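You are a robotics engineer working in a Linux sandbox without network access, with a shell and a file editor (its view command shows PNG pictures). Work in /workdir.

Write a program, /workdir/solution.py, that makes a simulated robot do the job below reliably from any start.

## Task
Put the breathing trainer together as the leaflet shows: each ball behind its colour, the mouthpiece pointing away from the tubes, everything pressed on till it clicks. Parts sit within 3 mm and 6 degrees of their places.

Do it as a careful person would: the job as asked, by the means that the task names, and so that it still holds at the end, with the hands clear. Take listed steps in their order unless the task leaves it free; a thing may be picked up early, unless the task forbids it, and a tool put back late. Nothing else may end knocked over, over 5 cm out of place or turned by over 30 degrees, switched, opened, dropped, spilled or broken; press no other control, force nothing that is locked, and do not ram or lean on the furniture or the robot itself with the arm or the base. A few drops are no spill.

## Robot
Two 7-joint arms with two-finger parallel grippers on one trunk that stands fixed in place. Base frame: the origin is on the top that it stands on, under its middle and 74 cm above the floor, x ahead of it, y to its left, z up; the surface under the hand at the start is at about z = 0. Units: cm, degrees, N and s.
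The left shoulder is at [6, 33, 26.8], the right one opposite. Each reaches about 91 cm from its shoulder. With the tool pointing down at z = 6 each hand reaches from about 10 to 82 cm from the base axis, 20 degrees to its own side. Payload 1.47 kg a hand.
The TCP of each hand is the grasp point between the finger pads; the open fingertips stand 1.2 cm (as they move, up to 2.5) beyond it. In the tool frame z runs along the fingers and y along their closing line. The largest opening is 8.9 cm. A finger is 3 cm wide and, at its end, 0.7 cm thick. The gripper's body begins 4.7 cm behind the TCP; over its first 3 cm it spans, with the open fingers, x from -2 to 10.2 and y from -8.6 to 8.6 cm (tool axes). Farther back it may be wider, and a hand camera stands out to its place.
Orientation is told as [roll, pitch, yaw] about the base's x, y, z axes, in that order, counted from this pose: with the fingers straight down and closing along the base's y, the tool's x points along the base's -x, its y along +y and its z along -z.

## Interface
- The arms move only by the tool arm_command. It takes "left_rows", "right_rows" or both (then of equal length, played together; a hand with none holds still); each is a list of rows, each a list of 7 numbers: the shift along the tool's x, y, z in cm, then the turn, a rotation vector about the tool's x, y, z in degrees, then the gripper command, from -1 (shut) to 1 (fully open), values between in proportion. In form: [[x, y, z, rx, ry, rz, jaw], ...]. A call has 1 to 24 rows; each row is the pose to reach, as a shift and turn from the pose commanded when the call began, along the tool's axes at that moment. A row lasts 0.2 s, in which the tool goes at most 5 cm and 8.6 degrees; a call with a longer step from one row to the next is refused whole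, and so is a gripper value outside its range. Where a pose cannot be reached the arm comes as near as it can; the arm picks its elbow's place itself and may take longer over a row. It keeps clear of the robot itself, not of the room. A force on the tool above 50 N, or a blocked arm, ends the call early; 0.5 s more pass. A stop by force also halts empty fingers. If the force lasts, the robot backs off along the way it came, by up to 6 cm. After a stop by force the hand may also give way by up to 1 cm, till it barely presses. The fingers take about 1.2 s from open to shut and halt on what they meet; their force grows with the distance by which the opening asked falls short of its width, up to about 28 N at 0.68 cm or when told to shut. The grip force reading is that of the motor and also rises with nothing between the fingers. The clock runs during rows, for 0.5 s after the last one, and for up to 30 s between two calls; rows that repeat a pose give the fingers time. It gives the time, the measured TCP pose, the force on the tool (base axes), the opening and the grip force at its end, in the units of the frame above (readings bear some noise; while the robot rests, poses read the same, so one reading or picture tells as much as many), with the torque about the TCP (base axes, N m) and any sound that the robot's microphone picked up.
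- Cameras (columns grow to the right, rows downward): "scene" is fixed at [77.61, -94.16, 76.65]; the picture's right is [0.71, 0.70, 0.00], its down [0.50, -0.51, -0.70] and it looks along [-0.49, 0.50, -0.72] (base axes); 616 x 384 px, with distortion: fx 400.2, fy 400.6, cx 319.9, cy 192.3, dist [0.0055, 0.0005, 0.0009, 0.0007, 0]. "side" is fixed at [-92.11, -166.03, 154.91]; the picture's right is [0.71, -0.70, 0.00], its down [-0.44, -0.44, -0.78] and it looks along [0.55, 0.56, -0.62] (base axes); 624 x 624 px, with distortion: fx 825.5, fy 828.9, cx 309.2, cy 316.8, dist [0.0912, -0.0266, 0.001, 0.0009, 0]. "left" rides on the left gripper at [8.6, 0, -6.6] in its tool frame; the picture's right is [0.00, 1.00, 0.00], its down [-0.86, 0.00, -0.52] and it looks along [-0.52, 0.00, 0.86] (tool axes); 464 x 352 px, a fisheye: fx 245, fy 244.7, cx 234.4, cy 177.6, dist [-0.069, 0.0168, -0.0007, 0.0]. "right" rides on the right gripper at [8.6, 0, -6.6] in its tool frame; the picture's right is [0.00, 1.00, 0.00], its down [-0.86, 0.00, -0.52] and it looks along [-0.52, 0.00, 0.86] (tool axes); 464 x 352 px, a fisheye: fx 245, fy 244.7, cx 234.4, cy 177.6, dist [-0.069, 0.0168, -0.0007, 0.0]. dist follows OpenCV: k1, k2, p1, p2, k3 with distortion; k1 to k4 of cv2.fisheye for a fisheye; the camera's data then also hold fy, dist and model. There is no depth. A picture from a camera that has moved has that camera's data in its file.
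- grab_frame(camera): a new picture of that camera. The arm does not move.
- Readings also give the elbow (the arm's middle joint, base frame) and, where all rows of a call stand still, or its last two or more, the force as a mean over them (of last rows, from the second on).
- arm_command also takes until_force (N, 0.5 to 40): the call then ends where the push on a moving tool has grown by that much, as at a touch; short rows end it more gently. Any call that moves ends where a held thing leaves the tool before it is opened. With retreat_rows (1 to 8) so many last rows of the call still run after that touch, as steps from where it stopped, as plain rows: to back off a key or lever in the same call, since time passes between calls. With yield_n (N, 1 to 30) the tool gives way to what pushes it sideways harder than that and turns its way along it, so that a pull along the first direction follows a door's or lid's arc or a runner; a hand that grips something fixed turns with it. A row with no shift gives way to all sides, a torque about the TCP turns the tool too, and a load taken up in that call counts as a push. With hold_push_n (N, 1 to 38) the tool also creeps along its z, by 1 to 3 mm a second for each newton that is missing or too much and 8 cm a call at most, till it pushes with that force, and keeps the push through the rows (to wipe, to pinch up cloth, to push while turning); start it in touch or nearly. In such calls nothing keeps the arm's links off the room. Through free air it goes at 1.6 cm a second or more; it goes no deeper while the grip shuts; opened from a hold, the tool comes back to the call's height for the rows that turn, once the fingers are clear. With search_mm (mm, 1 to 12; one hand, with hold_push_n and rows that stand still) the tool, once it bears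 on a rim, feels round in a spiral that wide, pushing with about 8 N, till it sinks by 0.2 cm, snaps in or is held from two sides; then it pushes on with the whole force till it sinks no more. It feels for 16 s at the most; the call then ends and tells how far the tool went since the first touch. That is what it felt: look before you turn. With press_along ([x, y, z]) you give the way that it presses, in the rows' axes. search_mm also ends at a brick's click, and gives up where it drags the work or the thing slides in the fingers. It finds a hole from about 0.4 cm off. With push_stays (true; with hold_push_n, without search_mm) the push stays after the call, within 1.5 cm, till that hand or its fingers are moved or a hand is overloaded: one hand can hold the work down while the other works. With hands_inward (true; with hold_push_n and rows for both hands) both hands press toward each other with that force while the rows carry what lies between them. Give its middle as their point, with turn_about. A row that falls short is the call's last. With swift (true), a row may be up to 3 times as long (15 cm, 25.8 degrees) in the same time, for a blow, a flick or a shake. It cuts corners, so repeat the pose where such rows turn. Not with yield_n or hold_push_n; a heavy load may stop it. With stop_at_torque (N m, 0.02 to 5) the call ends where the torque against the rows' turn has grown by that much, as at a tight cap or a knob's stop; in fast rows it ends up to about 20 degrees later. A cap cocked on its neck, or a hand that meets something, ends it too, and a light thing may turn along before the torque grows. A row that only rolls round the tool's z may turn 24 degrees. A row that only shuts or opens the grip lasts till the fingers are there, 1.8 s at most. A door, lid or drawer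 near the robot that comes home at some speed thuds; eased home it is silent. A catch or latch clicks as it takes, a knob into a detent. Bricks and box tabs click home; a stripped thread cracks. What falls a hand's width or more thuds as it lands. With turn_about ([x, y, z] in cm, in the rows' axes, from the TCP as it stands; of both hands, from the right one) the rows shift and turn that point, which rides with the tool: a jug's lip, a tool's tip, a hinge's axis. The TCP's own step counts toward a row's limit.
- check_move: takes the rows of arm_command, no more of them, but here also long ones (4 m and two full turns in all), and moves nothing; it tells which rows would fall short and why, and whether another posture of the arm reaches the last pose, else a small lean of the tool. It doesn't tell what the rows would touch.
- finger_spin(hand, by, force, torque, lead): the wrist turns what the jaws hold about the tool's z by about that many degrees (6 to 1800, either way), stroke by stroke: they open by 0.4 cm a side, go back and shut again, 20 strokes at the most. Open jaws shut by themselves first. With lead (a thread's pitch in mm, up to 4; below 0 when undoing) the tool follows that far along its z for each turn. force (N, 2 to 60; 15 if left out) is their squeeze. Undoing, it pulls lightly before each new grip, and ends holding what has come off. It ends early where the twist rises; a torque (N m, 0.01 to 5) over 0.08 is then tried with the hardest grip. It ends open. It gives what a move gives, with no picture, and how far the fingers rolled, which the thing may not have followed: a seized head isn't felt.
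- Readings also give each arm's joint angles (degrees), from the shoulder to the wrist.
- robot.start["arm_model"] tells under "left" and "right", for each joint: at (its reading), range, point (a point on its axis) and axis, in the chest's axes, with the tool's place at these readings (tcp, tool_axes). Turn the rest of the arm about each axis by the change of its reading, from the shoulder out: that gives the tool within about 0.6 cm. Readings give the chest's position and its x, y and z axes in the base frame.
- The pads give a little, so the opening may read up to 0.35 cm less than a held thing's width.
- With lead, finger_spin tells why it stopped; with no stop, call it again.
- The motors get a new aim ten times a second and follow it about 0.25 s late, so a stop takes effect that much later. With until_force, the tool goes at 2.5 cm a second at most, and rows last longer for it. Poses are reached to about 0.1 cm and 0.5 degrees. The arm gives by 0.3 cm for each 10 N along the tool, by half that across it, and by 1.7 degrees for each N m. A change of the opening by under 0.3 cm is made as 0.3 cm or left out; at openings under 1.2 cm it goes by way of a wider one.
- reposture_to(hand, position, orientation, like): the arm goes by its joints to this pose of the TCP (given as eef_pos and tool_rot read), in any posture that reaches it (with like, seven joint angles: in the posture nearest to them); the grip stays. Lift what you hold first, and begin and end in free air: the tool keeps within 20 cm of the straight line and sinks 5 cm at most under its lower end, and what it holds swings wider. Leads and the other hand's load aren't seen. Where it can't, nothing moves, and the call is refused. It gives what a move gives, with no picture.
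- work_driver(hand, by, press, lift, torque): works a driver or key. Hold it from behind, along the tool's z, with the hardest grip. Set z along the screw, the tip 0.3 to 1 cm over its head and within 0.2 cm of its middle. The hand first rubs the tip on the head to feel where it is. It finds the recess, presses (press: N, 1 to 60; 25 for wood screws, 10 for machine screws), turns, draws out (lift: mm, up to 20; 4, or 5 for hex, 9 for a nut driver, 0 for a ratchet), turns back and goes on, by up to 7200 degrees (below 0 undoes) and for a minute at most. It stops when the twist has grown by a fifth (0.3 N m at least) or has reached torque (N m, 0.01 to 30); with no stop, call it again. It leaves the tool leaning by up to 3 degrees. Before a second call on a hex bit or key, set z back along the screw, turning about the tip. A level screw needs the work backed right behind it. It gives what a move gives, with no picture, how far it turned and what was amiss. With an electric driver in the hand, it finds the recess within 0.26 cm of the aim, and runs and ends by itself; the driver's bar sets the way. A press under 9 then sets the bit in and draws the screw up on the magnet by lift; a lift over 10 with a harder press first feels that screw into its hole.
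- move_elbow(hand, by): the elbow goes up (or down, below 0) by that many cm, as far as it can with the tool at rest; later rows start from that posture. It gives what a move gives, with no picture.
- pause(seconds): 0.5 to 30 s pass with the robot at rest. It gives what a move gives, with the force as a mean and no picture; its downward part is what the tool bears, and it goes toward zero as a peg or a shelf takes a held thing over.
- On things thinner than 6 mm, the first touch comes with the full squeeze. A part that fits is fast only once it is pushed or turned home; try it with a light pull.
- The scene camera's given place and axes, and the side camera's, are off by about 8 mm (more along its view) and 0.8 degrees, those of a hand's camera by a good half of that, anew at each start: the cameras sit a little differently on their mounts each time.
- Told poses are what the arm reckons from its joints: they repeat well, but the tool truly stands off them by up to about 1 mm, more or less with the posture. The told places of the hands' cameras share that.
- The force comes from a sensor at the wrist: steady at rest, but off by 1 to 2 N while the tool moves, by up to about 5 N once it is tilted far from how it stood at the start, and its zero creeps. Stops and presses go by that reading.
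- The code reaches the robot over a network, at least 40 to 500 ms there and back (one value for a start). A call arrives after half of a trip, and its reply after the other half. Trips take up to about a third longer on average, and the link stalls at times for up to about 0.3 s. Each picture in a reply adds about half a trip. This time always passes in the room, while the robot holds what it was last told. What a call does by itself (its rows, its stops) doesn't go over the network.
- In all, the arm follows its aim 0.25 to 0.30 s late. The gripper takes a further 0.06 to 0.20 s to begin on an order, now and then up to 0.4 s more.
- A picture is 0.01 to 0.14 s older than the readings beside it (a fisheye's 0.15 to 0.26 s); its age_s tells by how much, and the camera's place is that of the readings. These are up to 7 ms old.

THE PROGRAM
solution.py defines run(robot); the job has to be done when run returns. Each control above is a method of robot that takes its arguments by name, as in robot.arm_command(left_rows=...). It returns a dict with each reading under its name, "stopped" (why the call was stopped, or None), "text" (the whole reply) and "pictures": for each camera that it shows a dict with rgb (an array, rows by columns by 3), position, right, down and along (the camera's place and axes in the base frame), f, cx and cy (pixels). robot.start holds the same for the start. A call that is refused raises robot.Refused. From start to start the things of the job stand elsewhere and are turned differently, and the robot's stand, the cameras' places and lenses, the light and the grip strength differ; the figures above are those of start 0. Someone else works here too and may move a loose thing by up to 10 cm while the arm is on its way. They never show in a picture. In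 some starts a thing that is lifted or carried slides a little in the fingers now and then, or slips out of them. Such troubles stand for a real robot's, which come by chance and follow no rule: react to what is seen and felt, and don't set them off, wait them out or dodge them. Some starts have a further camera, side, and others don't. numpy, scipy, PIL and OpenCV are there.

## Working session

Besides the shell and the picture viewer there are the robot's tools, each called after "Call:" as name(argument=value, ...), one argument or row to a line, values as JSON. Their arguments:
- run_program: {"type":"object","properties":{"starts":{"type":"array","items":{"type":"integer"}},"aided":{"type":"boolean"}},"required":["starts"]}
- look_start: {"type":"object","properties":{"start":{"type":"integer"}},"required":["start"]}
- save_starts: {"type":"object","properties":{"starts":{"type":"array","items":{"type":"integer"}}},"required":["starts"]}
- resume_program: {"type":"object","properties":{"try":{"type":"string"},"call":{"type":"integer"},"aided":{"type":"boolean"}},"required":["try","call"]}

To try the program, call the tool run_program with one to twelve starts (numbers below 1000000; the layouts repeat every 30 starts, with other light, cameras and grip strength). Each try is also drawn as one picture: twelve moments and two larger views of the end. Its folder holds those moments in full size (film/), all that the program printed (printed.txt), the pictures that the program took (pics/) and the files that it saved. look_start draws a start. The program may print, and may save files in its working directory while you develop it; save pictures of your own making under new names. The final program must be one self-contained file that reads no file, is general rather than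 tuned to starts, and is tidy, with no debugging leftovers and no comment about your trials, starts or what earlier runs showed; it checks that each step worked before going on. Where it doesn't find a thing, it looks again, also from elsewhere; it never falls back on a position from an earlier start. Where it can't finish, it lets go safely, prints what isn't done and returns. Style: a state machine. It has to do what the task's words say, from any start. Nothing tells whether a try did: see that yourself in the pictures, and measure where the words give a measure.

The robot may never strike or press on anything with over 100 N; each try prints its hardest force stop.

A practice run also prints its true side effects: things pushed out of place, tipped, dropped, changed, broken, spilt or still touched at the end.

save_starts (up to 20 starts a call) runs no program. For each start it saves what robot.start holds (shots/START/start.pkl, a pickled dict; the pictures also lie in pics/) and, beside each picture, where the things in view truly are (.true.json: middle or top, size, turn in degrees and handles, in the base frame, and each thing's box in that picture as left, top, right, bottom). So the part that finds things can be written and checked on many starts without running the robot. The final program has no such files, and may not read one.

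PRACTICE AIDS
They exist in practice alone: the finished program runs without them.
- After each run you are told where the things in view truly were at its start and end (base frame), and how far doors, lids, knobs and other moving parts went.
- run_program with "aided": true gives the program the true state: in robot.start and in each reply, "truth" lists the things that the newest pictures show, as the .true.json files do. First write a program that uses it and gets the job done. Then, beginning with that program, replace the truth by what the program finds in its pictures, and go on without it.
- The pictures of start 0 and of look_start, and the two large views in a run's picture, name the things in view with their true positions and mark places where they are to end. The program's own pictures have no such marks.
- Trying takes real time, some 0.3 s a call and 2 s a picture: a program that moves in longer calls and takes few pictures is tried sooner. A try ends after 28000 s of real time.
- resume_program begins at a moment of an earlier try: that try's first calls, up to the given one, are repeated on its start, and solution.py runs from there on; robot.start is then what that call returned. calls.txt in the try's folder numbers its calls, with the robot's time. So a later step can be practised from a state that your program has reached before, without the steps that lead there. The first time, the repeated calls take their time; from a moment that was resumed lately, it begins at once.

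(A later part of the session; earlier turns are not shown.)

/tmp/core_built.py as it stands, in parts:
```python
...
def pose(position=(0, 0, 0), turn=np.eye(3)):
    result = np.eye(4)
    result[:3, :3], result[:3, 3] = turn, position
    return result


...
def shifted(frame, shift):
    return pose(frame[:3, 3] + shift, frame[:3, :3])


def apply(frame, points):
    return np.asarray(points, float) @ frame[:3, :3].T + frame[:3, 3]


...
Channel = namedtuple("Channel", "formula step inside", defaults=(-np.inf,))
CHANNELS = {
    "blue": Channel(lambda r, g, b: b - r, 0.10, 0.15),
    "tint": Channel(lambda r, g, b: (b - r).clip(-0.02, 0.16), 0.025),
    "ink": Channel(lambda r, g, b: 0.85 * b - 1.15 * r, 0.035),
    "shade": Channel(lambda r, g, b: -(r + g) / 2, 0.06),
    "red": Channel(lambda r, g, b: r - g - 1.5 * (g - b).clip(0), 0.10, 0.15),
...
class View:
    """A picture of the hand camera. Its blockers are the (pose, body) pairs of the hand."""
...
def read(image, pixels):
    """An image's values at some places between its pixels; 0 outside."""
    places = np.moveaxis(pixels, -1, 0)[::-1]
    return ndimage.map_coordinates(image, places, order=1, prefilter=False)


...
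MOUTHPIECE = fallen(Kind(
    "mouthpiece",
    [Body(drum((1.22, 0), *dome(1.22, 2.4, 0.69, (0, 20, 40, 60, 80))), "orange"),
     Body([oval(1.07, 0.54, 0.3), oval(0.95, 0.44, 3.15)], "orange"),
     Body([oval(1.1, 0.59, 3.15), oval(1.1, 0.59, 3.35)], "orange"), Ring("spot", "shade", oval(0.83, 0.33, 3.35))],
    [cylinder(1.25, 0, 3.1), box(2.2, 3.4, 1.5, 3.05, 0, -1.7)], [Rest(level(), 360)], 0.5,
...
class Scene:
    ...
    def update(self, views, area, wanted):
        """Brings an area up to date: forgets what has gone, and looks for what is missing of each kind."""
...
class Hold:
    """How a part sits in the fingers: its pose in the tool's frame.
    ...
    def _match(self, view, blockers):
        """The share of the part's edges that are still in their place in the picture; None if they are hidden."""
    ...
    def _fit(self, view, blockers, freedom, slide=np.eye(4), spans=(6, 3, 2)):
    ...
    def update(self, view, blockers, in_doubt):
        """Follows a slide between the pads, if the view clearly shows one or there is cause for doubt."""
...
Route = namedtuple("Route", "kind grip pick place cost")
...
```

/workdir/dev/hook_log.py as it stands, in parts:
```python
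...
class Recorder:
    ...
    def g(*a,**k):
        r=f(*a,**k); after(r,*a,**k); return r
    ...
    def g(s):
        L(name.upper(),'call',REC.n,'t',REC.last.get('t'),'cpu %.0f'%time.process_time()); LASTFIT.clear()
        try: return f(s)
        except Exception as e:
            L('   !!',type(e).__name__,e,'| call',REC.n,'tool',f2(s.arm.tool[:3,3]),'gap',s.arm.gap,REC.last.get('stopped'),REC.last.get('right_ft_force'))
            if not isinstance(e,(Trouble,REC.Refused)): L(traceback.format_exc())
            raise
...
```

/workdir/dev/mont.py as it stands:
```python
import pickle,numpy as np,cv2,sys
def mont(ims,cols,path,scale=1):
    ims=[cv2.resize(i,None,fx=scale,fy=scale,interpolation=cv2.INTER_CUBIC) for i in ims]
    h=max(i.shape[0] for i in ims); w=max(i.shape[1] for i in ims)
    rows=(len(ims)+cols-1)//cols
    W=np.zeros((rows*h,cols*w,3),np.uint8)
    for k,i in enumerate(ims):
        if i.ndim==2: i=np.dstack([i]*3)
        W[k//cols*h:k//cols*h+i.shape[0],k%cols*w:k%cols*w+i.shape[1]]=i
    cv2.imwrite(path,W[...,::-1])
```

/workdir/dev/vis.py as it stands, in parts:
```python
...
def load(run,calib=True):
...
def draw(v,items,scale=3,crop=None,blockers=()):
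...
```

```bash
cd /workdir; cat src/h_job.py
```

```text
# ---------------------------------------------------------------- the job

SURVEY_SPOTS = ((26, -74), (33, -56), (24, -38), (33, -20), (24, -2), (30, 12))
EXTRA_FORCES = (5, 8, 13)
PROBES_A_TRY = 5
MOST_TRIES = 4
MOST_SETBACKS = 14


class State(Enum):
    PREPARE = auto()
    SURVEY = auto()
    STUDY_BASE = auto()
    FIND_LEAFLET = auto()
    CHOOSE = auto()
    FIND = auto()
    VERIFY = auto()
    NUDGE = auto()
    PICK = auto()
    CARRY = auto()
    ALIGN = auto()
    DROP_IN = auto()
    FEEL = auto()
    SQUARE_UP = auto()
    PRESS_ON = auto()
    SET_DOWN = auto()
    CHECK = auto()
    PUSH_HOME = auto()
    REFASTEN = auto()
    RECOVER = auto()
    INSPECT = auto()
    GIVE_UP = auto()
    DONE = auto()


def outward(point):
    """The heading at which the camera stands beyond a point, seen from the arm's foot."""
    return bearing(np.subtract(point[:2], SHOULDER[:2]))


def dot_colours(base, views):
    """The colours of the base's three dots, in the order of the sockets."""
    dots = apply(base.pose, [(*dot, DOT_TOP) for dot in DOTS])
    strength = {colour: sum(read(view.channel(colour), view.pixels(dots)).clip(0) for view in views)
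                for colour in COLOURS}
    return max(permutations(COLOURS), key=lambda order: sum(strength[colour][i] for i, colour in enumerate(order)))


class Job:
    """The state machine. Each state is a method that returns the next state."""

    def __init__(self, robot):
        self.robot, self.arm, self.lens, self.scene = robot, Arm(robot), Lens(robot.start), Scene()
        self.survey_views = []
        self.steps = []
        self.plan = None
        self.hold = None
        self.place = None
        self.sought = None
        self.searches = {}
        self.doubted = None
        self.maybe_in_seat = False
        self.setbacks = 0
        self.failed = []
        self.tries = 0
        self.presses = 0

    def run(self):
        state = State.PREPARE
        while state is not State.DONE:
            try:
                state = getattr(self, state.name.lower())()
            except (Trouble, self.robot.Refused) as trouble:
                print(f"{state.name.lower()}: {trouble}")
                self.setbacks += 1
                state = State.RECOVER if self.setbacks <= MOST_SETBACKS else State.GIVE_UP

    # ---- helpers

    @property
    def step(self):
        return self.steps[len(self.scene.seated)]

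    @property
    def base(self):
        return self.scene.of_kind(BASE)[0]

    def wanted(self, kind):
        """How many things of a kind should be lying about."""
        left = sum(step.kind is kind for step in self.steps[len(self.scene.seated):])
        held = bool(self.hold) and self.plan.thing.kind is kind
        return (1 if kind is BASE or kind is TRAY else left) - held

    def hand(self):
        gap = round(self.arm.gap, 1)
        return laden(gap, self.hold.kind, self.hold.pose) if self.hold else hand_balls(gap)

    def way_obstacles(self):
        low = self.hold and carry_height(self.hold.kind) < TALLEST
        return Obstacles(self.scene.solids()) if low else self.scene.overhead()

    def swing_to(self, joints):
        travel(self.arm, joints, self.hand(), self.way_obstacles())

    def rise(self):
        """Goes straight up till the hand and its load are over everything."""
        rise = max(rise_for(self.arm.tool, self.hand(), carry_height(self.hold.kind) if self.hold else TALLEST),
                   rise_for(self.arm.tool, hand_balls(round(self.arm.gap, 1)), TALLEST))
        if rise > 0.3:
            self.arm.reach(shifted(self.arm.tool, UP * rise), within=1.0)

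    def look(self, in_doubt=False):
        """Takes a picture, and with it measures how a held part sits."""
        view = View(self.arm.picture(), self.lens, self.arm.gap)
        if self.hold:
            self.hold.update(view, self.scene.blockers(), in_doubt)
            view.blockers += bodies_at(view.tool @ self.hold.pose, self.hold.kind.shape)
        return view

    def look_at(self, point, headings, distance, slant):
        """The views of a point from about each of the headings, as far as the arm can get there."""
        views = []
        for heading in headings:
            for joints in view_postures(point, heading, distance, slant, self.hand(), self.way_obstacles())[:15:5]:
                with suppress(NoWay):
                    self.swing_to(joints)
                    views.append(self.look())
                    break
        return views

    def look_over_table(self, aside=0):
        spots = SURVEY_SPOTS if self.arm.tool[1, 3] < SHOULDER[1] else SURVEY_SPOTS[::-1]
        return [view for spot in spots for view in self.look_at(np.r_[spot, 0], [outward(spot) / 2 + aside], 42, 0)]

    def search(self, places):
        """Ever wider looks for something that may be at one of some places, as (views, area) pairs."""
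        for headings, place in product(np.array([(-50, 50), (140, -140)]), places):
            yield self.look_at(np.r_[place[:2], 4], outward(place) + headings, 27, 22), around(place, 16)
        yield self.look_over_table(), TABLE_AREA
        cells = self.scene.grid.points()[10::22, 10::22][ndimage.maximum_filter(self.scene.bare, 9)[10::22, 10::22]]
        for cell in sorted(cells[cells[:, 0] < 50], key=lambda cell: norm(cell - (places or cells)[0])):
            yield self.look_at(cell + 4 * UP, [outward(cell)], 28, 15), around(cell, 13)

    def miss(self, thing):
        """Forgets a thing that is not where it was, and has it looked for. A false find counts as no setback."""
        self.scene.forget(thing)
        if thing.is_sure:
            self.searches.pop(thing.kind.name, None)
        else:
            self.setbacks -= 1
        raise Trouble(f"the {thing.kind.name} is not where it was")

    def follow(self, thing, views):
        """Measures a thing anew; the last of the views must show it."""
        if not self.scene.track(thing, views):
            self.miss(thing)

    def aim(self):
        """The tool pose that brings the held part to its place."""
        return (self.base.pose if self.plan.to_seat else np.eye(4)) @ self.place @ inv(self.hold.pose)

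    def height(self):
        """How far the held part is above its place."""
        return self.arm.tool[2, 3] - self.aim()[2, 3]

    def let_go(self):
        self.arm.ease_off()
        width, self.hold = self.hold.grip.width, None
        self.arm.open_to(width + RELEASE)
        self.rise()

    def push_on(self, step):
        """Presses with the shut fingertips on the part in a step's seat; False if they did not meet it."""
        kind, self.arm.clicked = step.kind, False
        visit = plan_push(kind, self.base.pose @ step.seat, Obstacles(self.scene.solids()))
        if not visit:
            return False
        place = inv(self.base.pose) @ visit.tool
        self.arm.open_to(0)
        self.swing_to(visit.hover)
        self.follow(self.base, [self.look()])
        self.arm.reach(shifted(self.base.pose @ place, UP * kind.entry), TOUCH)
        met = self.arm.sink(kind.entry + 1.0, kind.force + EXTRA_FORCES[-1])
        self.rise()
        return met

    def put_off_step(self):
        """Moves the present step behind the others for the same kind of part."""
        now = len(self.scene.seated)
        self.steps.insert(now + self.wanted(self.step.kind), self.steps.pop(now))

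    def step_done(self):
        self.scene.last_seen.pop(self.step.kind.name, None)
        self.scene.seated.append(self.step)
        self.maybe_in_seat, self.setbacks, self.failed = False, 0, []
        return State.CHOOSE

    # ---- states

    def prepare(self):
        self.arm.rise_and_park_left()
        return State.SURVEY

    def survey(self):
        views = self.survey_views = self.look_over_table()
        self.lens.cast = colour_cast(views)
        self.scene.map_table(views)
        self.scene.update(views, TABLE_AREA, [(BASE, 1)])
        return State.CHOOSE

    def study_base(self):
        """Looks at the base from all round, to learn the dots' colours and how the camera sits."""
        base, views = self.base, []
        for heading, distance, slant in ((-170, 24, 20), (-90, 24, 20), (0, 24, 20), (-90, 38, 0)):
            views += self.look_at(base.centre, [bearing(base.pose[:3, 0]) + heading], distance, slant)
        fit = fit_shape(BASE.shape, base.pose, views, ON_FLOOR, spans=(32, 24, 16, 12, 8, 4, 3, 2), calibrate=True)
        if not believable(BASE, fit, 1.45):
            self.lens.offset = np.eye(4)
            self.miss(base)
        base.pose = fit.pose
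        self.steps = leaflet_steps(dot_colours(base, views))
        kinds = [TRAY, COVER, FILTER, MOUTHPIECE, *BALLS.values()]
        self.scene.update(self.survey_views, TABLE_AREA, [(kind, 1) for kind in kinds])
        return State.FIND_LEAFLET if self.scene.stands is UNKNOWN_STANDS else State.CHOOSE

    def find_leaflet(self):
        """Maps the table again from other places. Till the leaflet is found, the whole back of the table is shunned."""
        self.scene.map_table(self.survey_views + self.look_over_table(aside=45))
        return State.CHOOSE

    def choose(self):
        if self.setbacks > MOST_SETBACKS:
            return State.GIVE_UP
        if not self.scene.of_kind(BASE) and not (self.hold and self.plan.thing.kind is BASE):
            self.sought = BASE
            return State.FIND
        if not self.steps:
            return State.STUDY_BASE
        if self.hold:
            return State.CARRY
        if self.maybe_in_seat:
            return State.CHECK
        if self.arm.popped:
            return State.REFASTEN
        if len(self.scene.seated) == len(self.steps):
            return State.INSPECT
        things = self.scene.of_kind(self.step.kind)
        if not things:
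            self.sought = self.step.kind
            return State.FIND
        things.sort(key=lambda thing: apart(thing.pose, self.base.pose))
        for thing in things:
            self.plan = (thing.is_sure or thing.is_upright) and plan_next(self.scene, thing, self.steps, self.failed)
            if not (thing.is_sure or self.plan and self.plan.to_seat):
                self.doubted = thing
                return State.VERIFY
            if self.plan:
                return State.NUDGE if self.plan.route.grip is SHUT else State.PICK
        self.miss(things[0])

    def find(self):
        """Goes on with the search for a kind of thing; it is begun afresh after each pick."""
        name = self.sought.name
        kinds = [BASE, TRAY, COVER, FILTER, MOUTHPIECE, *BALLS.values(), TUBE] if self.steps else [BASE]
        places = [self.scene.last_seen[name]] if name in self.scene.last_seen else []
        if TRAY_TOP in self.sought.rests[0].floors:
            places += [tray.centre for tray in self.scene.of_kind(TRAY)]
        for views, area in self.searches.setdefault(name, self.search(places)):
            self.scene.update(views, area, [(kind, self.wanted(kind)) for kind in kinds])
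            if self.scene.of_kind(self.sought):
                return State.CHOOSE
        self.searches.clear()
        self.scene.mirages.clear()
        self.setbacks += MOST_SETBACKS // 3
        raise Trouble(f"the {name} is nowhere to be seen")

    def verify(self):
        """Has a close look at a thing before anything is moved for its sake."""
        thing = self.doubted
        views = self.look_at(thing.centre, outward(thing.centre) + np.array([-100, 0, 100]), 20, 22)
        if not self.scene.study(thing, views):
            self.miss(thing)
        return State.CHOOSE

    def nudge(self):
        """Pushes a part along the table, out of a place where the fingers cannot take it."""
        thing, route = self.plan.thing, self.plan.route
        self.arm.open_to(0)
        self.swing_to(route.pick.hover)
        self.follow(thing, [self.look()])
        self.arm.land(route.pick.tool)
        self.arm.glide(route.place.tool, TOUCH)
        self.arm.glide(shifted(self.arm.tool, unit(route.pick.tool[:3, 3] - route.place.tool[:3, 3]) / 2), TOUCH)
        thing.pose, thing.is_sure, self.doubted = route.place.part, False, thing
        self.setbacks += 1
        self.rise()
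        return State.VERIFY

    def pick(self):
        thing, route = self.plan.thing, self.plan.route
        hold = inv(route.pick.tool) @ route.pick.part
        self.failed.append(route.pick.tool)
        self.arm.open_to(route.grip.width + OPENING)
        self.swing_to(route.pick.hover)
        views = [self.look()]
        self.follow(thing, views)
        if apart(thing.pose @ inv(hold), route.pick.tool) > 0.8:
            raise Trouble(f"the {thing.kind.name} has shifted")
        top = skin(put(thing.pose, route.kind.solids))[:, 2].max()
        tool = thing.pose @ inv(hold)
        self.arm.reach(shifted(tool, UP * rise_for(tool, self.hand(), top - 0.5)), TOUCH)
        self.follow(thing, views + [self.look()])
        self.arm.land(thing.pose @ inv(hold))
        self.arm.close_on(route.grip.width, 0.04 if thing.kind.form == "ball" else 0.3)
        self.failed.pop()
        hold = inv(self.arm.tool) @ thing.pose
        hold = shifted(hold, apply(hold, route.grip.point) * (0, -1, 0))
        self.hold = Hold(route, hold, self.look(), self.scene.blockers(thing))
        self.tries = self.presses = 0
        self.scene.take(thing)
        self.searches.clear()
        self.rise()
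        return State.CARRY

    def carry(self):
        """Takes the held part over its place. One that was pressed in vain is offered another seat, if there is one."""
        self.look(in_doubt=self.tries > 0)
        if self.presses:
            self.put_off_step()
        self.tries, self.presses = self.tries + 1, 0
        hold, route, visit = self.hold, self.plan.route, None
        goal = self.base.pose @ self.step.release if self.plan.to_seat else route.place.part
        if self.tries <= MOST_TRIES and not self.arm.popped:
            obstacles = Obstacles(self.scene.solids())
            visit = plan_place(hold.kind, hold.grip, hold.pose, goal, obstacles, SLACK, self.failed)
        if not visit:
            self.plan = self.plan._replace(to_seat=False)
            back = route.pick._replace(part=route.pick.tool @ hold.pose)
            visit = self.tries <= MOST_TRIES + 2 and plan_parking(self.scene, hold, self.arm.tool[:3, 3]) or back
        self.failed.append(visit.tool)
        self.place = inv(self.base.pose) @ visit.part if self.plan.to_seat else visit.part
        self.swing_to(visit.hover)
        return State.ALIGN if self.plan.to_seat else State.SET_DOWN

    def align(self):
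        kind, hovering = self.step.kind, self.aim()
        views = [self.look()]
        self.follow(self.base, views)
        if norm(step_between(hovering, self.aim()) * (1, 1, 1, 0.15, 0.15, 0.15)) > 1.2:
            raise Trouble(f"the base or the {kind.name} has shifted")
        self.arm.reach(shifted(self.aim(), UP * (kind.entry + 1.4)), TOUCH)
        self.follow(self.base, views + [self.look()])
        return State.FEEL if kind.force else State.DROP_IN

    def drop_in(self):
        self.arm.land(self.aim())
        self.follow(self.base, [self.look()])
        if apart(self.arm.tool, self.aim()) > 0.6:
            raise Trouble(f"the {self.hold.kind.name} is not over its tube")
        self.maybe_in_seat = True
        self.let_go()
        return State.CHECK

    def feel(self):
        """Lowers the part at one spot after another till it enters its seat."""
        kind, probes = self.step.kind, []
        self.arm.clicked, rim = False, kind.entry
        for _ in range(PROBES_A_TRY * self.tries):
            tip = self.hold.pose[:3, 3]
            over = shifted(self.aim(), np.r_[next_probe(probes), rim + (0.4 if probes else 0.75)])
            self.arm.reach(over, TOUCH, within=0.08, tip=tip)
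            bearing_point = self.arm.bear_down(self.height() + 0.5, tip)
            if self.height() < -0.7:
                raise Trouble(f"the {kind.name} met nothing at its seat")
            if self.arm.popped:
                raise Trouble("a part has come loose")
            if self.arm.clicked or self.height() < rim - ENTERED:
                return State.SQUARE_UP if self.hold.grip.rolls and not self.arm.clicked else State.PRESS_ON
            place = apply(self.arm.tool, tip) - apply(self.aim(), tip)
            probes.append(Probe(place[:2], place[2], bearing_point * kind.hint))
            rim = max(rim, place[2])
            self.arm.glide(shifted(self.arm.tool, UP * (rim + 0.7 - self.height())))
            self.look()
        raise Trouble(f"the {kind.name} did not find its seat")

    def square_up(self):
        """Turns an entered part about its foot till it stands straight and points the right way."""
        kind = self.step.kind
        for _ in range(4):
            self.arm.ease_off()
            self.follow(self.base, [self.look()])
            part = self.arm.tool @ self.hold.pose
            miss = step_between(self.base.pose @ self.place, part)
            entered = norm(miss[:2]) < 0.5 and miss[2] < kind.entry - ENTERED / 2 and norm(miss[3:5]) < 8
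            if self.arm.clicked or entered and norm(miss[3:]) < 2:
                return State.PRESS_ON
            if not entered:
                raise Trouble(f"the {kind.name} is not in its seat")
            self.arm.glide(part @ pose(turn=rot_vector(-miss[3:])) @ inv(self.hold.pose))
        raise Trouble(f"the {kind.name} does not stand straight")

    def press_on(self):
        """Presses, harder each time, till the part clicks."""
        kind = self.step.kind
        if not self.arm.clicked and self.presses < len(EXTRA_FORCES):
            force = kind.force + EXTRA_FORCES[self.presses]
            self.presses += 1
            self.arm.sink(max(self.height(), 0) + 0.15, force - max(self.arm.force[2], 0))
            if not self.arm.clicked:
                return State.SQUARE_UP
        if not self.arm.clicked and self.wanted(kind):
            raise Trouble(f"the {kind.name} does not click in this seat")
        self.maybe_in_seat = True
        self.let_go()
        return self.step_done() if self.arm.clicked else State.CHECK

    def set_down(self):
        thing = self.plan.thing
        self.look()
        self.arm.reach(shifted(self.aim(), UP * 2), TOUCH)
        self.look()
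        if self.arm.glide(shifted(self.aim(), UP * 0.7), TOUCH) and not self.arm.sink(2.0, 2.5):
            raise Trouble(f"the {thing.kind.name} did not come to rest")
        thing.pose = self.place
        self.scene.add(thing)
        self.setbacks += 1
        self.failed.pop()
        self.doubted, is_doubtful = thing, thing.kind is not BASE and not self.hold.was_seen
        self.let_go()
        return State.VERIFY if is_doubtful else State.CHOOSE

    def check(self):
        """Looks whether a part that has left the hand without a click is in its seat."""
        step = self.step
        for heading in (-90, -120):
            centre = apply(self.base.pose @ step.seat, step.kind.shape[0].centre)
            views = self.look_at(centre, [bearing(self.base.pose[:3, 0]) + heading], 22, 40)
            self.follow(self.base, views)
            if self.scene.shows_in_seat(step, views):
                return State.PUSH_HOME if step.kind.force else self.step_done()
        self.maybe_in_seat = False
        self.scene.last_seen.setdefault(step.kind.name, centre)
        return State.CHOOSE

    def push_home(self):
        """Presses on a part that stands in its seat."""
        self.maybe_in_seat = self.push_on(self.step)
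        if not self.arm.clicked:
            raise Trouble(f"the {self.step.kind.name} did not click home")
        return self.step_done()

    def refasten(self):
        """Presses once more on each seated part that can be got at, since one of them has come loose."""
        for step in self.scene.seated:
            if step.kind.force:
                self.push_on(step)
        self.arm.popped = False
        return State.CHOOSE

    def recover(self):
        if self.hold and not self.arm.held_width:
            self.scene.last_seen[self.plan.thing.kind.name] = apply(self.arm.tool, self.hold.pose[:3, 3])
            self.hold, self.maybe_in_seat = None, self.plan.to_seat
        if not self.hold and self.arm.jaw == -1 and self.arm.gap > 0.5:
            self.arm.open_to(self.arm.gap + RELEASE)
        try:
            self.rise()
        except Trouble:
            self.arm.glide(shifted(self.arm.tool, rot_z(outward(self.arm.tool[:3, 3])) @ ALONG_X), TOUCH)
            raise
        return State.CHOOSE if self.survey_views else State.PREPARE

    def inspect(self):
        """Looks the whole trainer over."""
        views = self.look_at(self.base.centre + 5 * UP, bearing(self.base.pose[:3, 0]) + np.array([-130, -50]), 24, 35)
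        self.follow(self.base, views)
        doubtful = ", ".join(step.name for step in self.steps if not self.scene.shows_in_seat(step, views))
        print("All steps are made." + f" The last look could not confirm: {doubtful}." * bool(doubtful))
        return State.DONE

    def give_up(self):
        """Puts down what is held, takes the hand clear and tells what is left."""
        with suppress(Trouble, self.robot.Refused):
            visit = self.hold and self.arm.held_width and plan_parking(self.scene, self.hold, self.arm.tool[:3, 3])
            if visit:
                self.rise()
                self.swing_to(visit.hover)
        with suppress(Trouble, self.robot.Refused):
            if self.hold and self.arm.held_width:
                self.arm.glide(shifted(self.arm.tool, -UP * self.arm.tool[2, 3]), touch=3)
        with suppress(Trouble, self.robot.Refused):
            self.hold = None
            self.arm.open_to(self.arm.gap + RELEASE)
            self.rise()
        print("Not done:", ", ".join(step.name for step in self.steps[len(self.scene.seated):]) or "everything")
        return State.DONE


def run(robot):
    Job(robot).run()
```

```bash
cd /workdir/dev; cat core.py | head -30; sed -n 1,60p vis.py; cat > t_mou.py <<'EOF'
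from replay import *
import sys, copy as cp
E=pickle.load(open('/tmp/mou.pkl','rb'))
class L: pass
def mk(e):
    l=L(); l.mount,l.offset,l.cast=e['lens']
    def v(t):
        w=View(t[0],l,t[1]); w.n=t[2]; return w
    return v(e['first']),[v(t) for t in e['held']]
def shape_with(ch):
    out=[]
    for p in MOUTHPIECE.shape:
        q=cp.copy(p)
        if q.channel=='orange': q.channel=ch
        out.append(q)
    return out
VAR={'orange':None,
 'warm':Channel(lambda r,g,b:(r-b)/(r+b+0.3),0.10,0.15),
 'warm2':Channel(lambda r,g,b:(r-b)/(r+b+0.3),0.06,0.10),
 'warm3':Channel(lambda r,g,b:(r-b)/(r+b+0.15),0.10,0.2),
}
for name,ch in VAR.items():
    if ch: CHANNELS[name]=ch
    kind=MOUTHPIECE._replace(held_shape=shape_with(name)); g=kind.grips[0]
    FS=[];SC=[];DV=[]
    for e in E:
        v0,H=mk(e); hold=inv(v0.tool)@e['pose']; hold=shifted(hold,apply(hold,g.point)*(0,-1,0))
        h=Hold(Route(kind,g,None,None,0),hold,v0,[]); FS.append(h.first_score)
        for v,t in zip(H,e['touched']):
            f=h._fit(v,[],(0.15,0,0.15,0,1.5,3),spans=(10,5,2)); fr=inv(h.bias)@f.pose
            SC.append((f.score,t)); 
            if not t: DV.append(np.r_[apply(fr,g.point)-apply(hold,g.point),np.degrees(Rotation.from_matrix(fr[:3,:3]@hold[:3,:3].T).as_rotvec())])
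    SC=np.array(SC); DV=abs(np.array(DV))
    print(name,'first',np.percentile(FS,[0,10,50]).round(2),'untouched',np.percentile(SC[SC[:,1]==0,0],[0,5,10,50]).round(2),'touched',np.percentile(SC[SC[:,1]==1,0],[0,10,25,50]).round(2),'dev50',np.median(DV,0).round(2),'dev90',np.percentile(DV,90,axis=0).round(2))
EOF
time python3 t_mou.py
```

```text
import sys; sys.path.insert(0,'/workdir/dev')
import build
open('/tmp/core_built.py','w').write(build.source())
exec(compile(build.source(),'/tmp/core_built.py','exec'))
np.set_printoptions(precision=2,suppress=True,linewidth=160)
from core import *
import pickle,glob
from mont import mont
def load(run,calib=True):
    L=pickle.load(open(f'/workdir/runs/{run}/log.pkl','rb'))
    for e in L:
        if 'tool' not in e: e['tool']=pose(e['p'],e['R'])
    lens=Lens.__new__(Lens); lens.mount=CAMERA.copy(); lens.offset=np.eye(4)
    V=[View(e['pic'],lens,e['gap']) for e in L]
    for v,e in zip(V,L): v.tag=e['tag']; v.truth=e['truth']; v.gap=e['gap']
    px=np.vstack([v.picture['rgb'][v.usable>0][::20] for v in V])+1.
    c=px/px.mean(1,keepdims=True); lens.cast=np.median(c,0)
    for k in range(3): lens.cast=np.median(c[norm(c-lens.cast,axis=1)<.06],0)
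    return V,lens
def true(v,name): return [t for t in v.truth if t['name']==name]
def draw(v,items,scale=3,crop=None,blockers=()):
    im=(v.picture['rgb']/v.lens.cast).clip(0,255).astype(np.uint8); im=cv2.resize(im,None,fx=scale,fy=scale,interpolation=cv2.INTER_CUBIC); P=[]
    for shape,F in items:
        for piece in shape:
            if not piece.channel: continue
            pts,px,n=edge_samples(piece,shape,F,v,list(blockers))
            if not len(px): continue
            o=edge_offsets(v,piece,px,n,3); P.append(px)
            for u,d in zip(px,o): cv2.circle(im,tuple(((u+.5)*scale-.5).round().astype(int)),1,(0,255,0) if abs(d)<1 else (255,0,255) if d==d else (255,0,0),-1)
    if crop and P:
        P=np.vstack(P); c=((P.min(0)+P.max(0))/2*scale).astype(int); x=np.clip(c[0]-crop//2,0,im.shape[1]-crop); y=np.clip(c[1]-crop//2,0,im.shape[0]-crop); im=im[y:y+crop,x:x+crop]
    return im
def yaw(F): return bearing(F[:3,0])
FLAT=(1,1,0,0,0,10)
from scipy.spatial import cKDTree
def outline(piece,F,v):
    a,b,o=piece.edges(apply(inv(F),v.camera[:3,3]))
    if not len(a): return None
    n=np.maximum(2,(norm(b-a,axis=1)/.15).astype(int)); i=np.repeat(np.arange(len(a)),n); t=np.concatenate([(np.arange(k)+.5)/k for k in n])
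    P=a[i]+(b-a)[i]*t[:,None]; h,ah,ou=v.pixels(apply(F,[P,P+.01*unit((b-a)[i]),P+.01*o[i]]))
    N=unit((ah-h)[:,::-1]*(1,-1)); N*=np.where(((ou-h)*N).sum(1)<0,-1,1)[:,None]
    return h,N
def tune(fn,p,free,groups,iters=4,spans=(6,4,3,2),sig=.3,bias=False):
    if bias:
        f0=fn; free=list(free)+[len(p)]; p=list(p)+[0.]
        def fn(p):
            S=f0(p[:-1])
            for s in S: s.bias=p[-1]*isinstance(s,Body)
            return S
    """groups: dicts with views,pose,freedom,calib,(pivot),(blockers)"""
    p=np.array(p,float); p0=p.copy()
    for it in range(iters):
        S=fn(p); M=[]; span=spans[min(it,len(spans)-1)]
        for g in groups:
            m=[]
            for v in g['views']:
                for k,piece in enumerate(S):
                    if not piece.channel: continue
                    pts,px,n=edge_samples(piece,S,g['pose'],v,g.get('blockers',[]))
                    if len(px):
                        o=edge_offsets(v,piece,px,n,span); ok=o==o
                        if ok.any(): m.append((v,k,(px+n*o[:,None])[ok]))
            M.append(m)
        def moved(g,d):
            pv=g.get('pivot',pose(g['pose'][:3,3])); return pv@small_move(d[:6])@inv(pv)@g['pose']
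orange first [0.55 0.67 0.79] untouched [0.13 0.55 0.56 0.77] touched [-0.    0.18  0.48  0.66] dev50 [0.02 0.   0.03 0.   0.32 0.07] dev90 [0.05 0.   0.06 0.02 0.89 0.19]
warm first [0.5  0.66 0.77] untouched [0.14 0.54 0.57 0.76] touched [-0.    0.25  0.49  0.66] dev50 [0.04 0.   0.03 0.   0.39 0.11] dev90 [0.11 0.   0.08 0.03 1.03 0.29]
warm2 first [0.66 0.74 0.86] untouched [0.14 0.7  0.72 0.85] touched [-0.    0.29  0.57  0.78] dev50 [0.04 0.   0.04 0.   0.42 0.11] dev90 [0.11 0.   0.09 0.03 0.98 0.29]
warm3 first [0.5  0.61 0.77] untouched [0.13 0.5  0.53 0.72] touched [0.   0.21 0.47 0.59] dev50 [0.05 0.   0.03 0.   0.43 0.13] dev90 [0.11 0.   0.09 0.04 1.05 0.33]
real	0m41.317s
user	0m41.306s
sys	0m0.188s
```

```bash
cd /workdir/dev; cat > t_mou2.py <<'EOF'
exec(open('t_mou.py').read().split("for name,ch in VAR")[0])
VAR={'orange':None,
 'warm2':Channel(lambda r,g,b:(r-b)/(r+b+0.3),0.06,0.10),
 'warm4':Channel(lambda r,g,b:(r-b)/(r+b+0.6),0.05,0.08),
 'diff':Channel(lambda r,g,b:(r-b),0.08,0.10),
 'or2':Channel(CHANNELS['orange'].formula,0.05,0.08),
}
e=[e for e in E if e['run']=='045_start255'][0]
ims=[]
for name,ch in VAR.items():
    if ch: CHANNELS[name]=ch
    kind=MOUTHPIECE._replace(held_shape=shape_with(name)); g=kind.grips[0]
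    v0,H=mk(e); hold=inv(v0.tool)@e['pose']; hold=shifted(hold,apply(hold,g.point)*(0,-1,0))
    h=Hold(Route(kind,g,None,None,0),hold,v0,[]); print(name,h.first_score,h.first_match)
    for v in H:
        m=h._match(v,[]); h.update(v,[],False); f=h._fit(v,[],(0.01,0,0.01,0,.01,.01),spans=(2,))
        print('  ',v.n,'%.2f %.2f'%(m,f.score),np.r_[apply(h.pose,g.point)-apply(hold,g.point),np.degrees(Rotation.from_matrix(h.pose[:3,:3]@hold[:3,:3].T).as_rotvec())]) if v.n in (378,388,395,402,410,418,427) else 0
        if v.n in (388,402,427): ims.append(draw(v,[(h.shape,v.tool@h.bias@h.pose)],3,330))
mont(ims,6,'/tmp/m.png')
EOF
time python3 t_mou2.py
```

```text
orange 0.9822669654845132 0.9491525423728814
   378 0.28 0.81 [-0.07  0.    0.05 -0.01 -1.87 -0.01]
   388 0.09 0.66 [-0.01 -0.   -0.06  1.19 -4.52  6.67]
   395 0.49 0.57 [-0.01 -0.   -0.06  1.19 -4.52  6.67]
   402 0.53 0.57 [-0.01 -0.   -0.06  1.19 -4.52  6.67]
   410 0.15 0.22 [-0.01 -0.   -0.06  1.19 -4.52  6.67]
   418 0.14 0.25 [-0.01 -0.   -0.06  1.19 -4.52  6.67]
   427 0.14 0.20 [-0.01 -0.   -0.06  1.19 -4.52  6.67]
warm2 0.9768354085531815 0.9596774193548387
   378 0.87 0.90 [-0.08 -0.    0.08 -0.04 -1.29 -0.26]
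   388 0.15 0.73 [-0.2  -0.    0.09  1.1  -5.16  6.35]
   395 0.58 0.66 [-0.2  -0.    0.09  1.1  -5.16  6.35]
   402 0.64 0.71 [-0.2  -0.    0.09  1.1  -5.16  6.35]
   410 0.24 0.30 [-0.2  -0.    0.09  1.1  -5.16  6.35]
   418 0.28 0.40 [-0.2  -0.    0.09  1.1  -5.16  6.35]
   427 0.29 0.76 [ -0.06  -0.     0.02   0.76 -20.26   8.93]
warm4 0.9999999999999999 0.975
   378 0.62 0.87 [-0.16 -0.    0.15 -0.06 -1.79 -0.4 ]
   388 0.13 0.76 [-0.17 -0.    0.06  1.12 -5.15  6.47]
   395 0.58 0.66 [-0.17 -0.    0.06  1.12 -5.15  6.47]
   402 0.63 0.73 [-0.17 -0.    0.06  1.12 -5.15  6.47]
   410 0.25 0.34 [-0.17 -0.    0.06  1.12 -5.15  6.47]
   418 0.25 0.35 [-0.17 -0.    0.06  1.12 -5.15  6.47]
   427 0.28 0.84 [  0.12   0.01  -0.03   0.84 -16.57   8.85]
diff 0.9480728484463264 0.9831932773109243
   378 0.30 0.91 [-0.04 -0.    0.05 -0.01 -1.52 -0.08]
   388 0.10 0.83 [ 0.01  0.   -0.07  1.24 -4.37  6.51]
   395 0.62 0.78 [ 0.01  0.   -0.07  1.24 -4.37  6.51]
   402 0.69 0.81 [ 0.01  0.   -0.07  1.24 -4.37  6.51]
   410 0.24 0.81 [  0.04   0.    -0.11   1.04 -13.02   7.71]
   418 0.25 0.81 [  0.14   0.    -0.14   0.87 -16.59   8.48]
   427 0.35 0.80 [  0.18   0.    -0.18   0.71 -19.16   9.  ]
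or2 0.9999999999999999 0.9663865546218487
   378 0.84 0.84 [ 0.02 -0.   -0.02  0.   -1.41  0.03]
   388 0.17 0.76 [-0.   -0.   -0.07  1.23 -4.34  6.66]
   395 0.53 0.67 [-0.   -0.   -0.07  1.23 -4.34  6.66]
   402 0.58 0.70 [-0.   -0.   -0.07  1.23 -4.34  6.66]
   410 0.22 0.29 [-0.   -0.   -0.07  1.23 -4.34  6.66]
   418 0.21 0.33 [-0.   -0.   -0.07  1.23 -4.34  6.66]
   427 0.19 0.26 [-0.   -0.   -0.07  1.23 -4.34  6.66]
real	0m15.852s
user	0m15.920s
sys	0m0.148s
```

View /tmp/m.png

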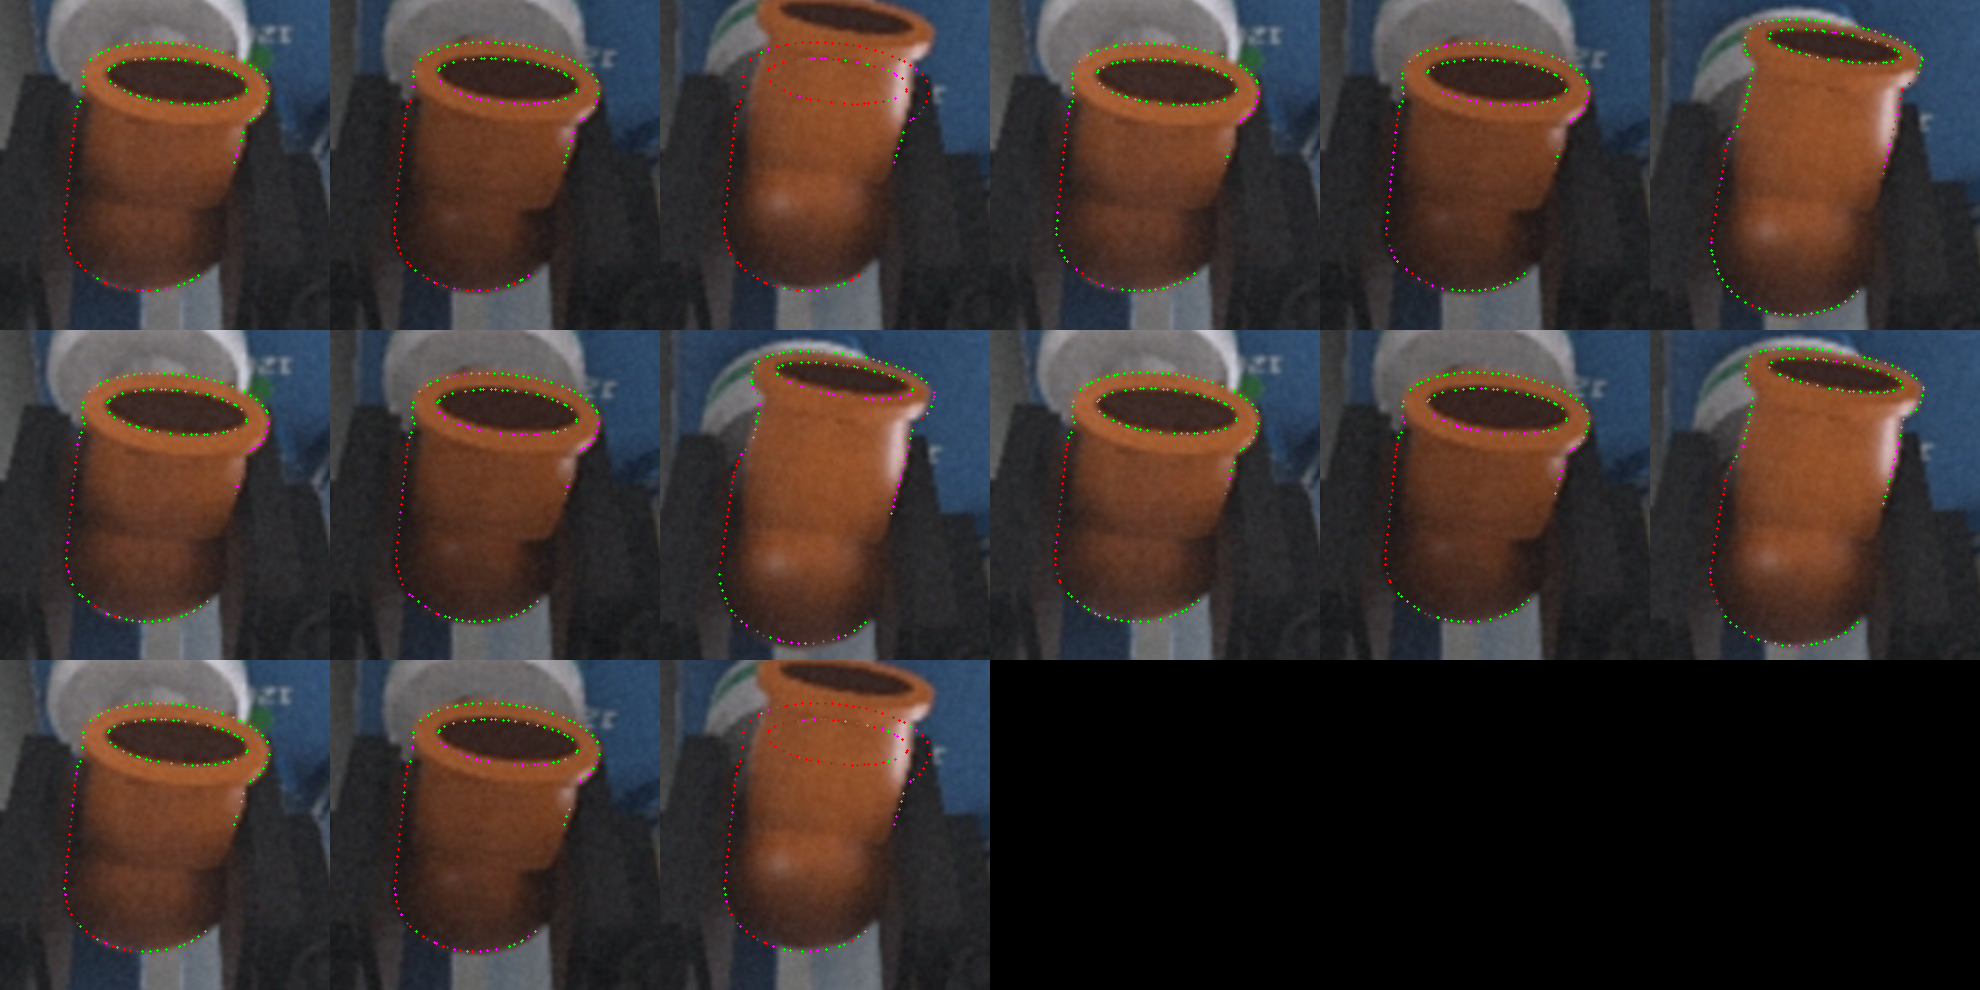

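```bash
cd /workdir/dev; python3 - <<'EOF'
s=open('t_mou.py').read()
a=s.index("VAR={"); b=s.index("for name,ch in VAR")
s=s[:a]+"""VAR={'orange':None,
 'diff':Channel(lambda r,g,b:(r-b),0.08,0.10),
 'diff2':Channel(lambda r,g,b:(r-b),0.06,0.06),
 'diff3':Channel(lambda r,g,b:(r-b).clip(0),0.06,0.06),
 'diff4':Channel(lambda r,g,b:(r-b).clip(-0.1,0.45),0.06,0.06),
 'diff5':Channel(lambda r,g,b:(r-b),0.045,0.05),
}
"""+s[b:]
open('t_mou.py','w').write(s)
EOF
time python3 t_mou.py
```

```text
orange first [0.55 0.67 0.79] untouched [0.13 0.55 0.56 0.77] touched [-0.    0.18  0.48  0.66] dev50 [0.02 0.   0.03 0.   0.32 0.07] dev90 [0.05 0.   0.06 0.02 0.89 0.19]
diff first [0.78 0.81 0.89] untouched [0.16 0.78 0.8  0.92] touched [-0.    0.29  0.7   0.89] dev50 [0.02 0.   0.02 0.   0.23 0.06] dev90 [0.04 0.   0.05 0.01 0.66 0.16]
diff2 first [0.78 0.82 0.9 ] untouched [0.11 0.8  0.83 0.95] touched [-0.    0.29  0.7   0.92] dev50 [0.02 0.   0.02 0.   0.23 0.06] dev90 [0.04 0.   0.05 0.01 0.64 0.17]
diff3 first [0.79 0.82 0.91] untouched [0.14 0.79 0.82 0.94] touched [-0.    0.29  0.66  0.91] dev50 [0.03 0.   0.06 0.   0.31 0.07] dev90 [0.06 0.   0.1  0.02 0.66 0.22]
diff4 first [0.74 0.82 0.93] untouched [0.16 0.79 0.82 0.93] touched [-0.    0.36  0.7   0.91] dev50 [0.02 0.   0.03 0.   0.29 0.08] dev90 [0.06 0.   0.07 0.02 0.8  0.28]
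diff5 first [0.79 0.83 0.93] untouched [0.13 0.81 0.84 0.96] touched [-0.    0.31  0.7   0.92] dev50 [0.02 0.   0.02 0.   0.22 0.05] dev90 [0.04 0.   0.05 0.01 0.66 0.17]
real	0m59.657s
user	0m59.638s
sys	0m0.180s
```

```bash
cd /workdir; cat dev/hook_log.py; cat dev/ed.py; grep -h "^   hold " runs/045_start255/log.txt | tail -12
```

```text
import pickle, time, traceback, sys
class Recorder:
    def __init__(s, robot):
        s.r=robot; s.start=robot.start; s.Refused=robot.Refused; s.f=open('calls.pkl','wb'); s.n=0; s.last=robot.start; s.truth=robot.start.get('truth') or []
        pickle.dump(robot.start,s.f)
    def __getattr__(s,name):
        def call(**kw):
            s.n+=1
            try: r=getattr(s.r,name)(**kw)
            except s.Refused as e:
                pickle.dump((name,kw,str(e)),s.f); s.f.flush(); raise
            pickle.dump((name,kw,{k:v for k,v in r.items() if k!='pictures' or name=='grab_frame'}),s.f); s.f.flush()
            s.last=r
            if 'pop' in ''.join(re.findall('heard:.*',r.get('text',''))): L('   !! POP | call',s.n)
            if name=='grab_frame': s.truth=r.get('truth') or []
            return r
        return call
LOG=open('log.txt','w')
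def L(*a): print(*a,file=LOG,flush=True)
TN={'base':'trainer base','tray':'peg drainer','tube':'clear tube','cover':'trainer cover','filter':'air filter'}
TC={'base':(0,0,6.85),'tray':(0,0,1),'tube':(0,0,5.75),'cover':(0,0,.9),'filter':(0,0,1.92),'mouthpiece':(0,-1.05,1.55)}
def f2(v): return '['+' '.join('%.2f'%x for x in v)+']'
def terr(kind,F,axes=np.eye(3)):
    c=apply(F,TC.get(kind.name,(0,0,0))); T=[t for t in REC.truth if t['name']==TN.get(kind.name,kind.name)]
    if not T: return 'at '+f2(c)
    t=min(T,key=lambda t:norm(c-t['centre']))
    return 'err '+f2((c-t['centre'])@axes)+(' dyaw %.1f'%wrap(bearing(F[:3,0])-t['yaw']) if not kind.form and t['tilt']<20 else '')+(' tilt %.1f/%d'%(between(F[:3,2],UP),t['tilt']) if kind.form!='ball' and kind.name!='base' else '')
def wrapf(owner,name,after):
    f=getattr(owner,name) if not isinstance(owner,dict) else owner[name]
    def g(*a,**k):
        r=f(*a,**k); after(r,*a,**k); return r
    if isinstance(owner,dict): owner[name]=g
    else: setattr(owner,name,g)
LASTFIT=[]
wrapf(globals(),'fit_shape',lambda r,*a,**k:LASTFIT.append(r))
def scores(n): 
    s=' '.join('%.2f/%d'%(f.score,f.seen) for f in LASTFIT[-n:]); LASTFIT.clear(); return s
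wrapf(Scene,'track',lambda r,s,t,v:L('   track',t.kind.name,r,scores(3),terr(t.kind,t.pose)))
wrapf(Scene,'spot',lambda r,s,k,v,a:L('   spot',k.name,len(v),'views',f2(sorted([f.score for f in LASTFIT],reverse=True)[:5]),scores(1)and'',[terr(k,t.pose) for t in r[:4]]))
def seatlog(r,s,st,v):
    seat=s.of_kind(BASE)[0].pose@st.seat
    if st.kind.form=='ball':
        P=apply(seat,np.vstack([circle(0.3,0.3),circle(0.6,0.3)]))
        return L('   inseat',st.name,r,f2([np.median(read(w.channel('paint'),w.pixels(P))) for w in v]),terr(st.kind,seat))
    F=LASTFIT[-1].pose; L('   inseat',st.name,r,scores(1),f2(step_between(seat,F)),terr(st.kind,F))
wrapf(Scene,'shows_in_seat',seatlog)
wrapf(Scene,'study',lambda r,s,t,v:L('   study',t.kind.name,r,len(v),'views',f2(sorted([f.score for f in LASTFIT],reverse=True)[:5]),scores(1)and'',terr(t.kind,t.pose)))
wrapf(Scene,'map_table',lambda r,s,v:L('   leaflet',[f2(apply(o.frame,(-6,0,-15.5))) for o in s.stands],[t['centre'] for t in REC.truth if t['name']=='leaflet']))
def dmove(h,a,b):
    return f2(np.r_[apply(b,h.grip.point)-apply(a,h.grip.point),np.degrees(Rotation.from_matrix(b[:3,:3]@a[:3,:3].T).as_rotvec())])
_init=Hold.__init__; _upd=Hold.update
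def hinit(h,route,frame,v,bl):
    _init(h,route,frame,v,bl); L('   hold0',scores(1),'%.2f'%h.first_match,'bias',dmove(h,h.pose,h.bias@h.pose),terr(h.kind,v.tool@h.pose,v.tool[:3,:3]))
def hupd(h,v,bl,d):
    LASTFIT.clear(); old=h.pose; m=h._match(v,bl); _upd(h,v,bl,d); n=len(LASTFIT)
    if not n: return L('   hold same',m and '%.2f'%m,terr(h.kind,v.tool@h.pose,v.tool[:3,:3]),'n',REC.n)
    f=LASTFIT[0]; LASTFIT.clear(); n=(n,round(float(m),2))
    L('   hold',n,'%.2f/%d'%(f.score,f.seen),'saw',dmove(h,old,inv(h.bias)@inv(v.tool)@f.pose),'' if old is h.pose else 'SLID '+dmove(h,old,h.pose),'gap',JOB.arm.gap,terr(h.kind,v.tool@h.pose,v.tool[:3,:3]),'n',REC.n)
Hold.__init__=hinit; Hold.update=hupd
wrapf(globals(),'plan_next',lambda r,*a:L('   plan',r and (r.thing.kind.name,r.to_seat,'lean %d>%d cost %.1f'%(between(r.route.pick.tool[:3,2],-UP),between(r.route.place.tool[:3,2],-UP),r.route.cost),f2(r.route.pick.part[:3,3]),f2(r.route.place.part[:3,3]))))
def short(a): return f2(apply(a.tool,JOB.hold.pose[:3,3])-apply(JOB.aim(),JOB.hold.pose[:3,3])) if JOB.hold else f2(a.tool[:3,3])
wrapf(Arm,'sink',lambda r,a,*b:b[1]>2.6 and L('   sink',r,f2(b),'short',short(a),'F',REC.last['right_ft_force'],re.findall('heard:.*',REC.last['text']),'n',REC.n))
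wrapf(Arm,'bear_down',lambda r,a,*b:L('   bear 0 short',short(a),'cop',f2(r),'F',REC.last['right_ft_force'],'snap'*a.clicked,'n',REC.n))
wrapf(Job,'follow',lambda r,j,t,v:sys._getframe(2).f_code.co_name=='square_up' and L('   off_seat',f2(step_between(j.base.pose@j.place,j.arm.tool@j.hold.pose))))
wrapf(Arm,'close_on',lambda r,a,*w:L('   closed',a.gap,REC.last['right_finger_force'],REC.last['right_ft_force']))
wrapf(Job,'study_base',lambda r,j:L('   lens',f2(step_between(np.eye(4),j.lens.offset)),f2(j.lens.cast),terr(BASE,j.base.pose),[s.name for s in j.steps[3:6]]))
def logged(name):
    f=getattr(Job,name)
    def g(s):
        L(name.upper(),'call',REC.n,'t',REC.last.get('t'),'cpu %.0f'%time.process_time()); LASTFIT.clear()
        try: return f(s)
        except Exception as e:
            L('   !!',type(e).__name__,e,'| call',REC.n,'tool',f2(s.arm.tool[:3,3]),'gap',s.arm.gap,REC.last.get('stopped'),REC.last.get('right_ft_force'))
            if not isinstance(e,(Trouble,REC.Refused)): L(traceback.format_exc())
            raise
    setattr(Job,name,g)
for st in State:
    if st is not State.DONE: logged(st.name.lower())
def run(robot):
    global REC,JOB
    REC=Recorder(robot); JOB=Job(REC); JOB.run()
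def path(f): return '/workdir/'+(f if '/' in f else 'src/'+f+('' if f.endswith('.py') else '.py'))
def sub(f,a,b,n=1):
    f=path(f)
    s=open(f).read(); assert s.count(a)>=1,(f,a); open(f,'w').write(s.replace(a,b) if n==0 else s.replace(a,b,n))
def cut(f,a,b,new=''):
    f=path(f)
    s=open(f).read(); i=s.index(a); j=s.index(b,i) if b else len(s); open(f,'w').write(s[:i]+new+s[j:])
   hold same 0.72 at [30.98 -44.87 3.45] n 355
   hold (1, 0.38) 0.97/121 saw [0.02 -0.00 -0.02 0.00 -1.44 0.04] SLID [0.02 -0.00 -0.02 0.00 -1.44 0.04] gap 2.48 at [31.27 -44.83 17.60] n 375
   hold same 0.82 at [13.45 -11.58 17.60] n 378
   hold (36, 0.74) 0.61/115 saw [-0.07 0.00 0.05 -0.00 -0.43 -0.01]  gap 2.48 at [13.37 -11.70 8.33] n 381
   hold (36, 0.1) 0.66/129 saw [-0.02 -0.00 -0.07 1.13 -3.11 6.66] SLID [-0.02 -0.00 -0.07 1.13 -3.11 6.66] gap 2.48 at [13.52 -11.60 7.54] n 388
   hold (36, 0.49) 0.63/127 saw [-0.03 0.00 -0.00 0.05 -1.31 0.48]  gap 2.48 at [13.50 -11.74 7.42] n 395
   hold (36, 0.55) 0.65/125 saw [-0.04 0.00 0.00 0.02 -1.33 0.20]  gap 2.48 at [13.27 -11.68 7.42] n 402
   hold (36, 0.15) 0.31/114 saw [-0.19 0.00 0.10 -0.22 1.57 -1.92]  gap 2.48 at [13.40 -11.51 7.39] n 410
   hold (36, 0.14) 0.29/121 saw [-0.08 0.00 0.10 0.22 -1.36 1.92]  gap 2.48 at [13.37 -11.43 6.51] n 418
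   hold (36, 0.16) 0.23/121 saw [-0.08 0.00 0.10 0.16 -1.49 1.41]  gap 2.48 at [13.37 -11.42 6.50] n 421
   hold (36, 0.18) 0.26/121 saw [-0.07 0.00 0.11 0.04 -1.89 0.34]  gap 2.48 at [13.36 -11.43 6.49] n 424
   hold (36, 0.12) 0.24/121 saw [-0.05 0.00 0.09 -0.03 -1.46 -0.26]  gap 2.48 at [13.34 -11.46 6.49] n 427
```

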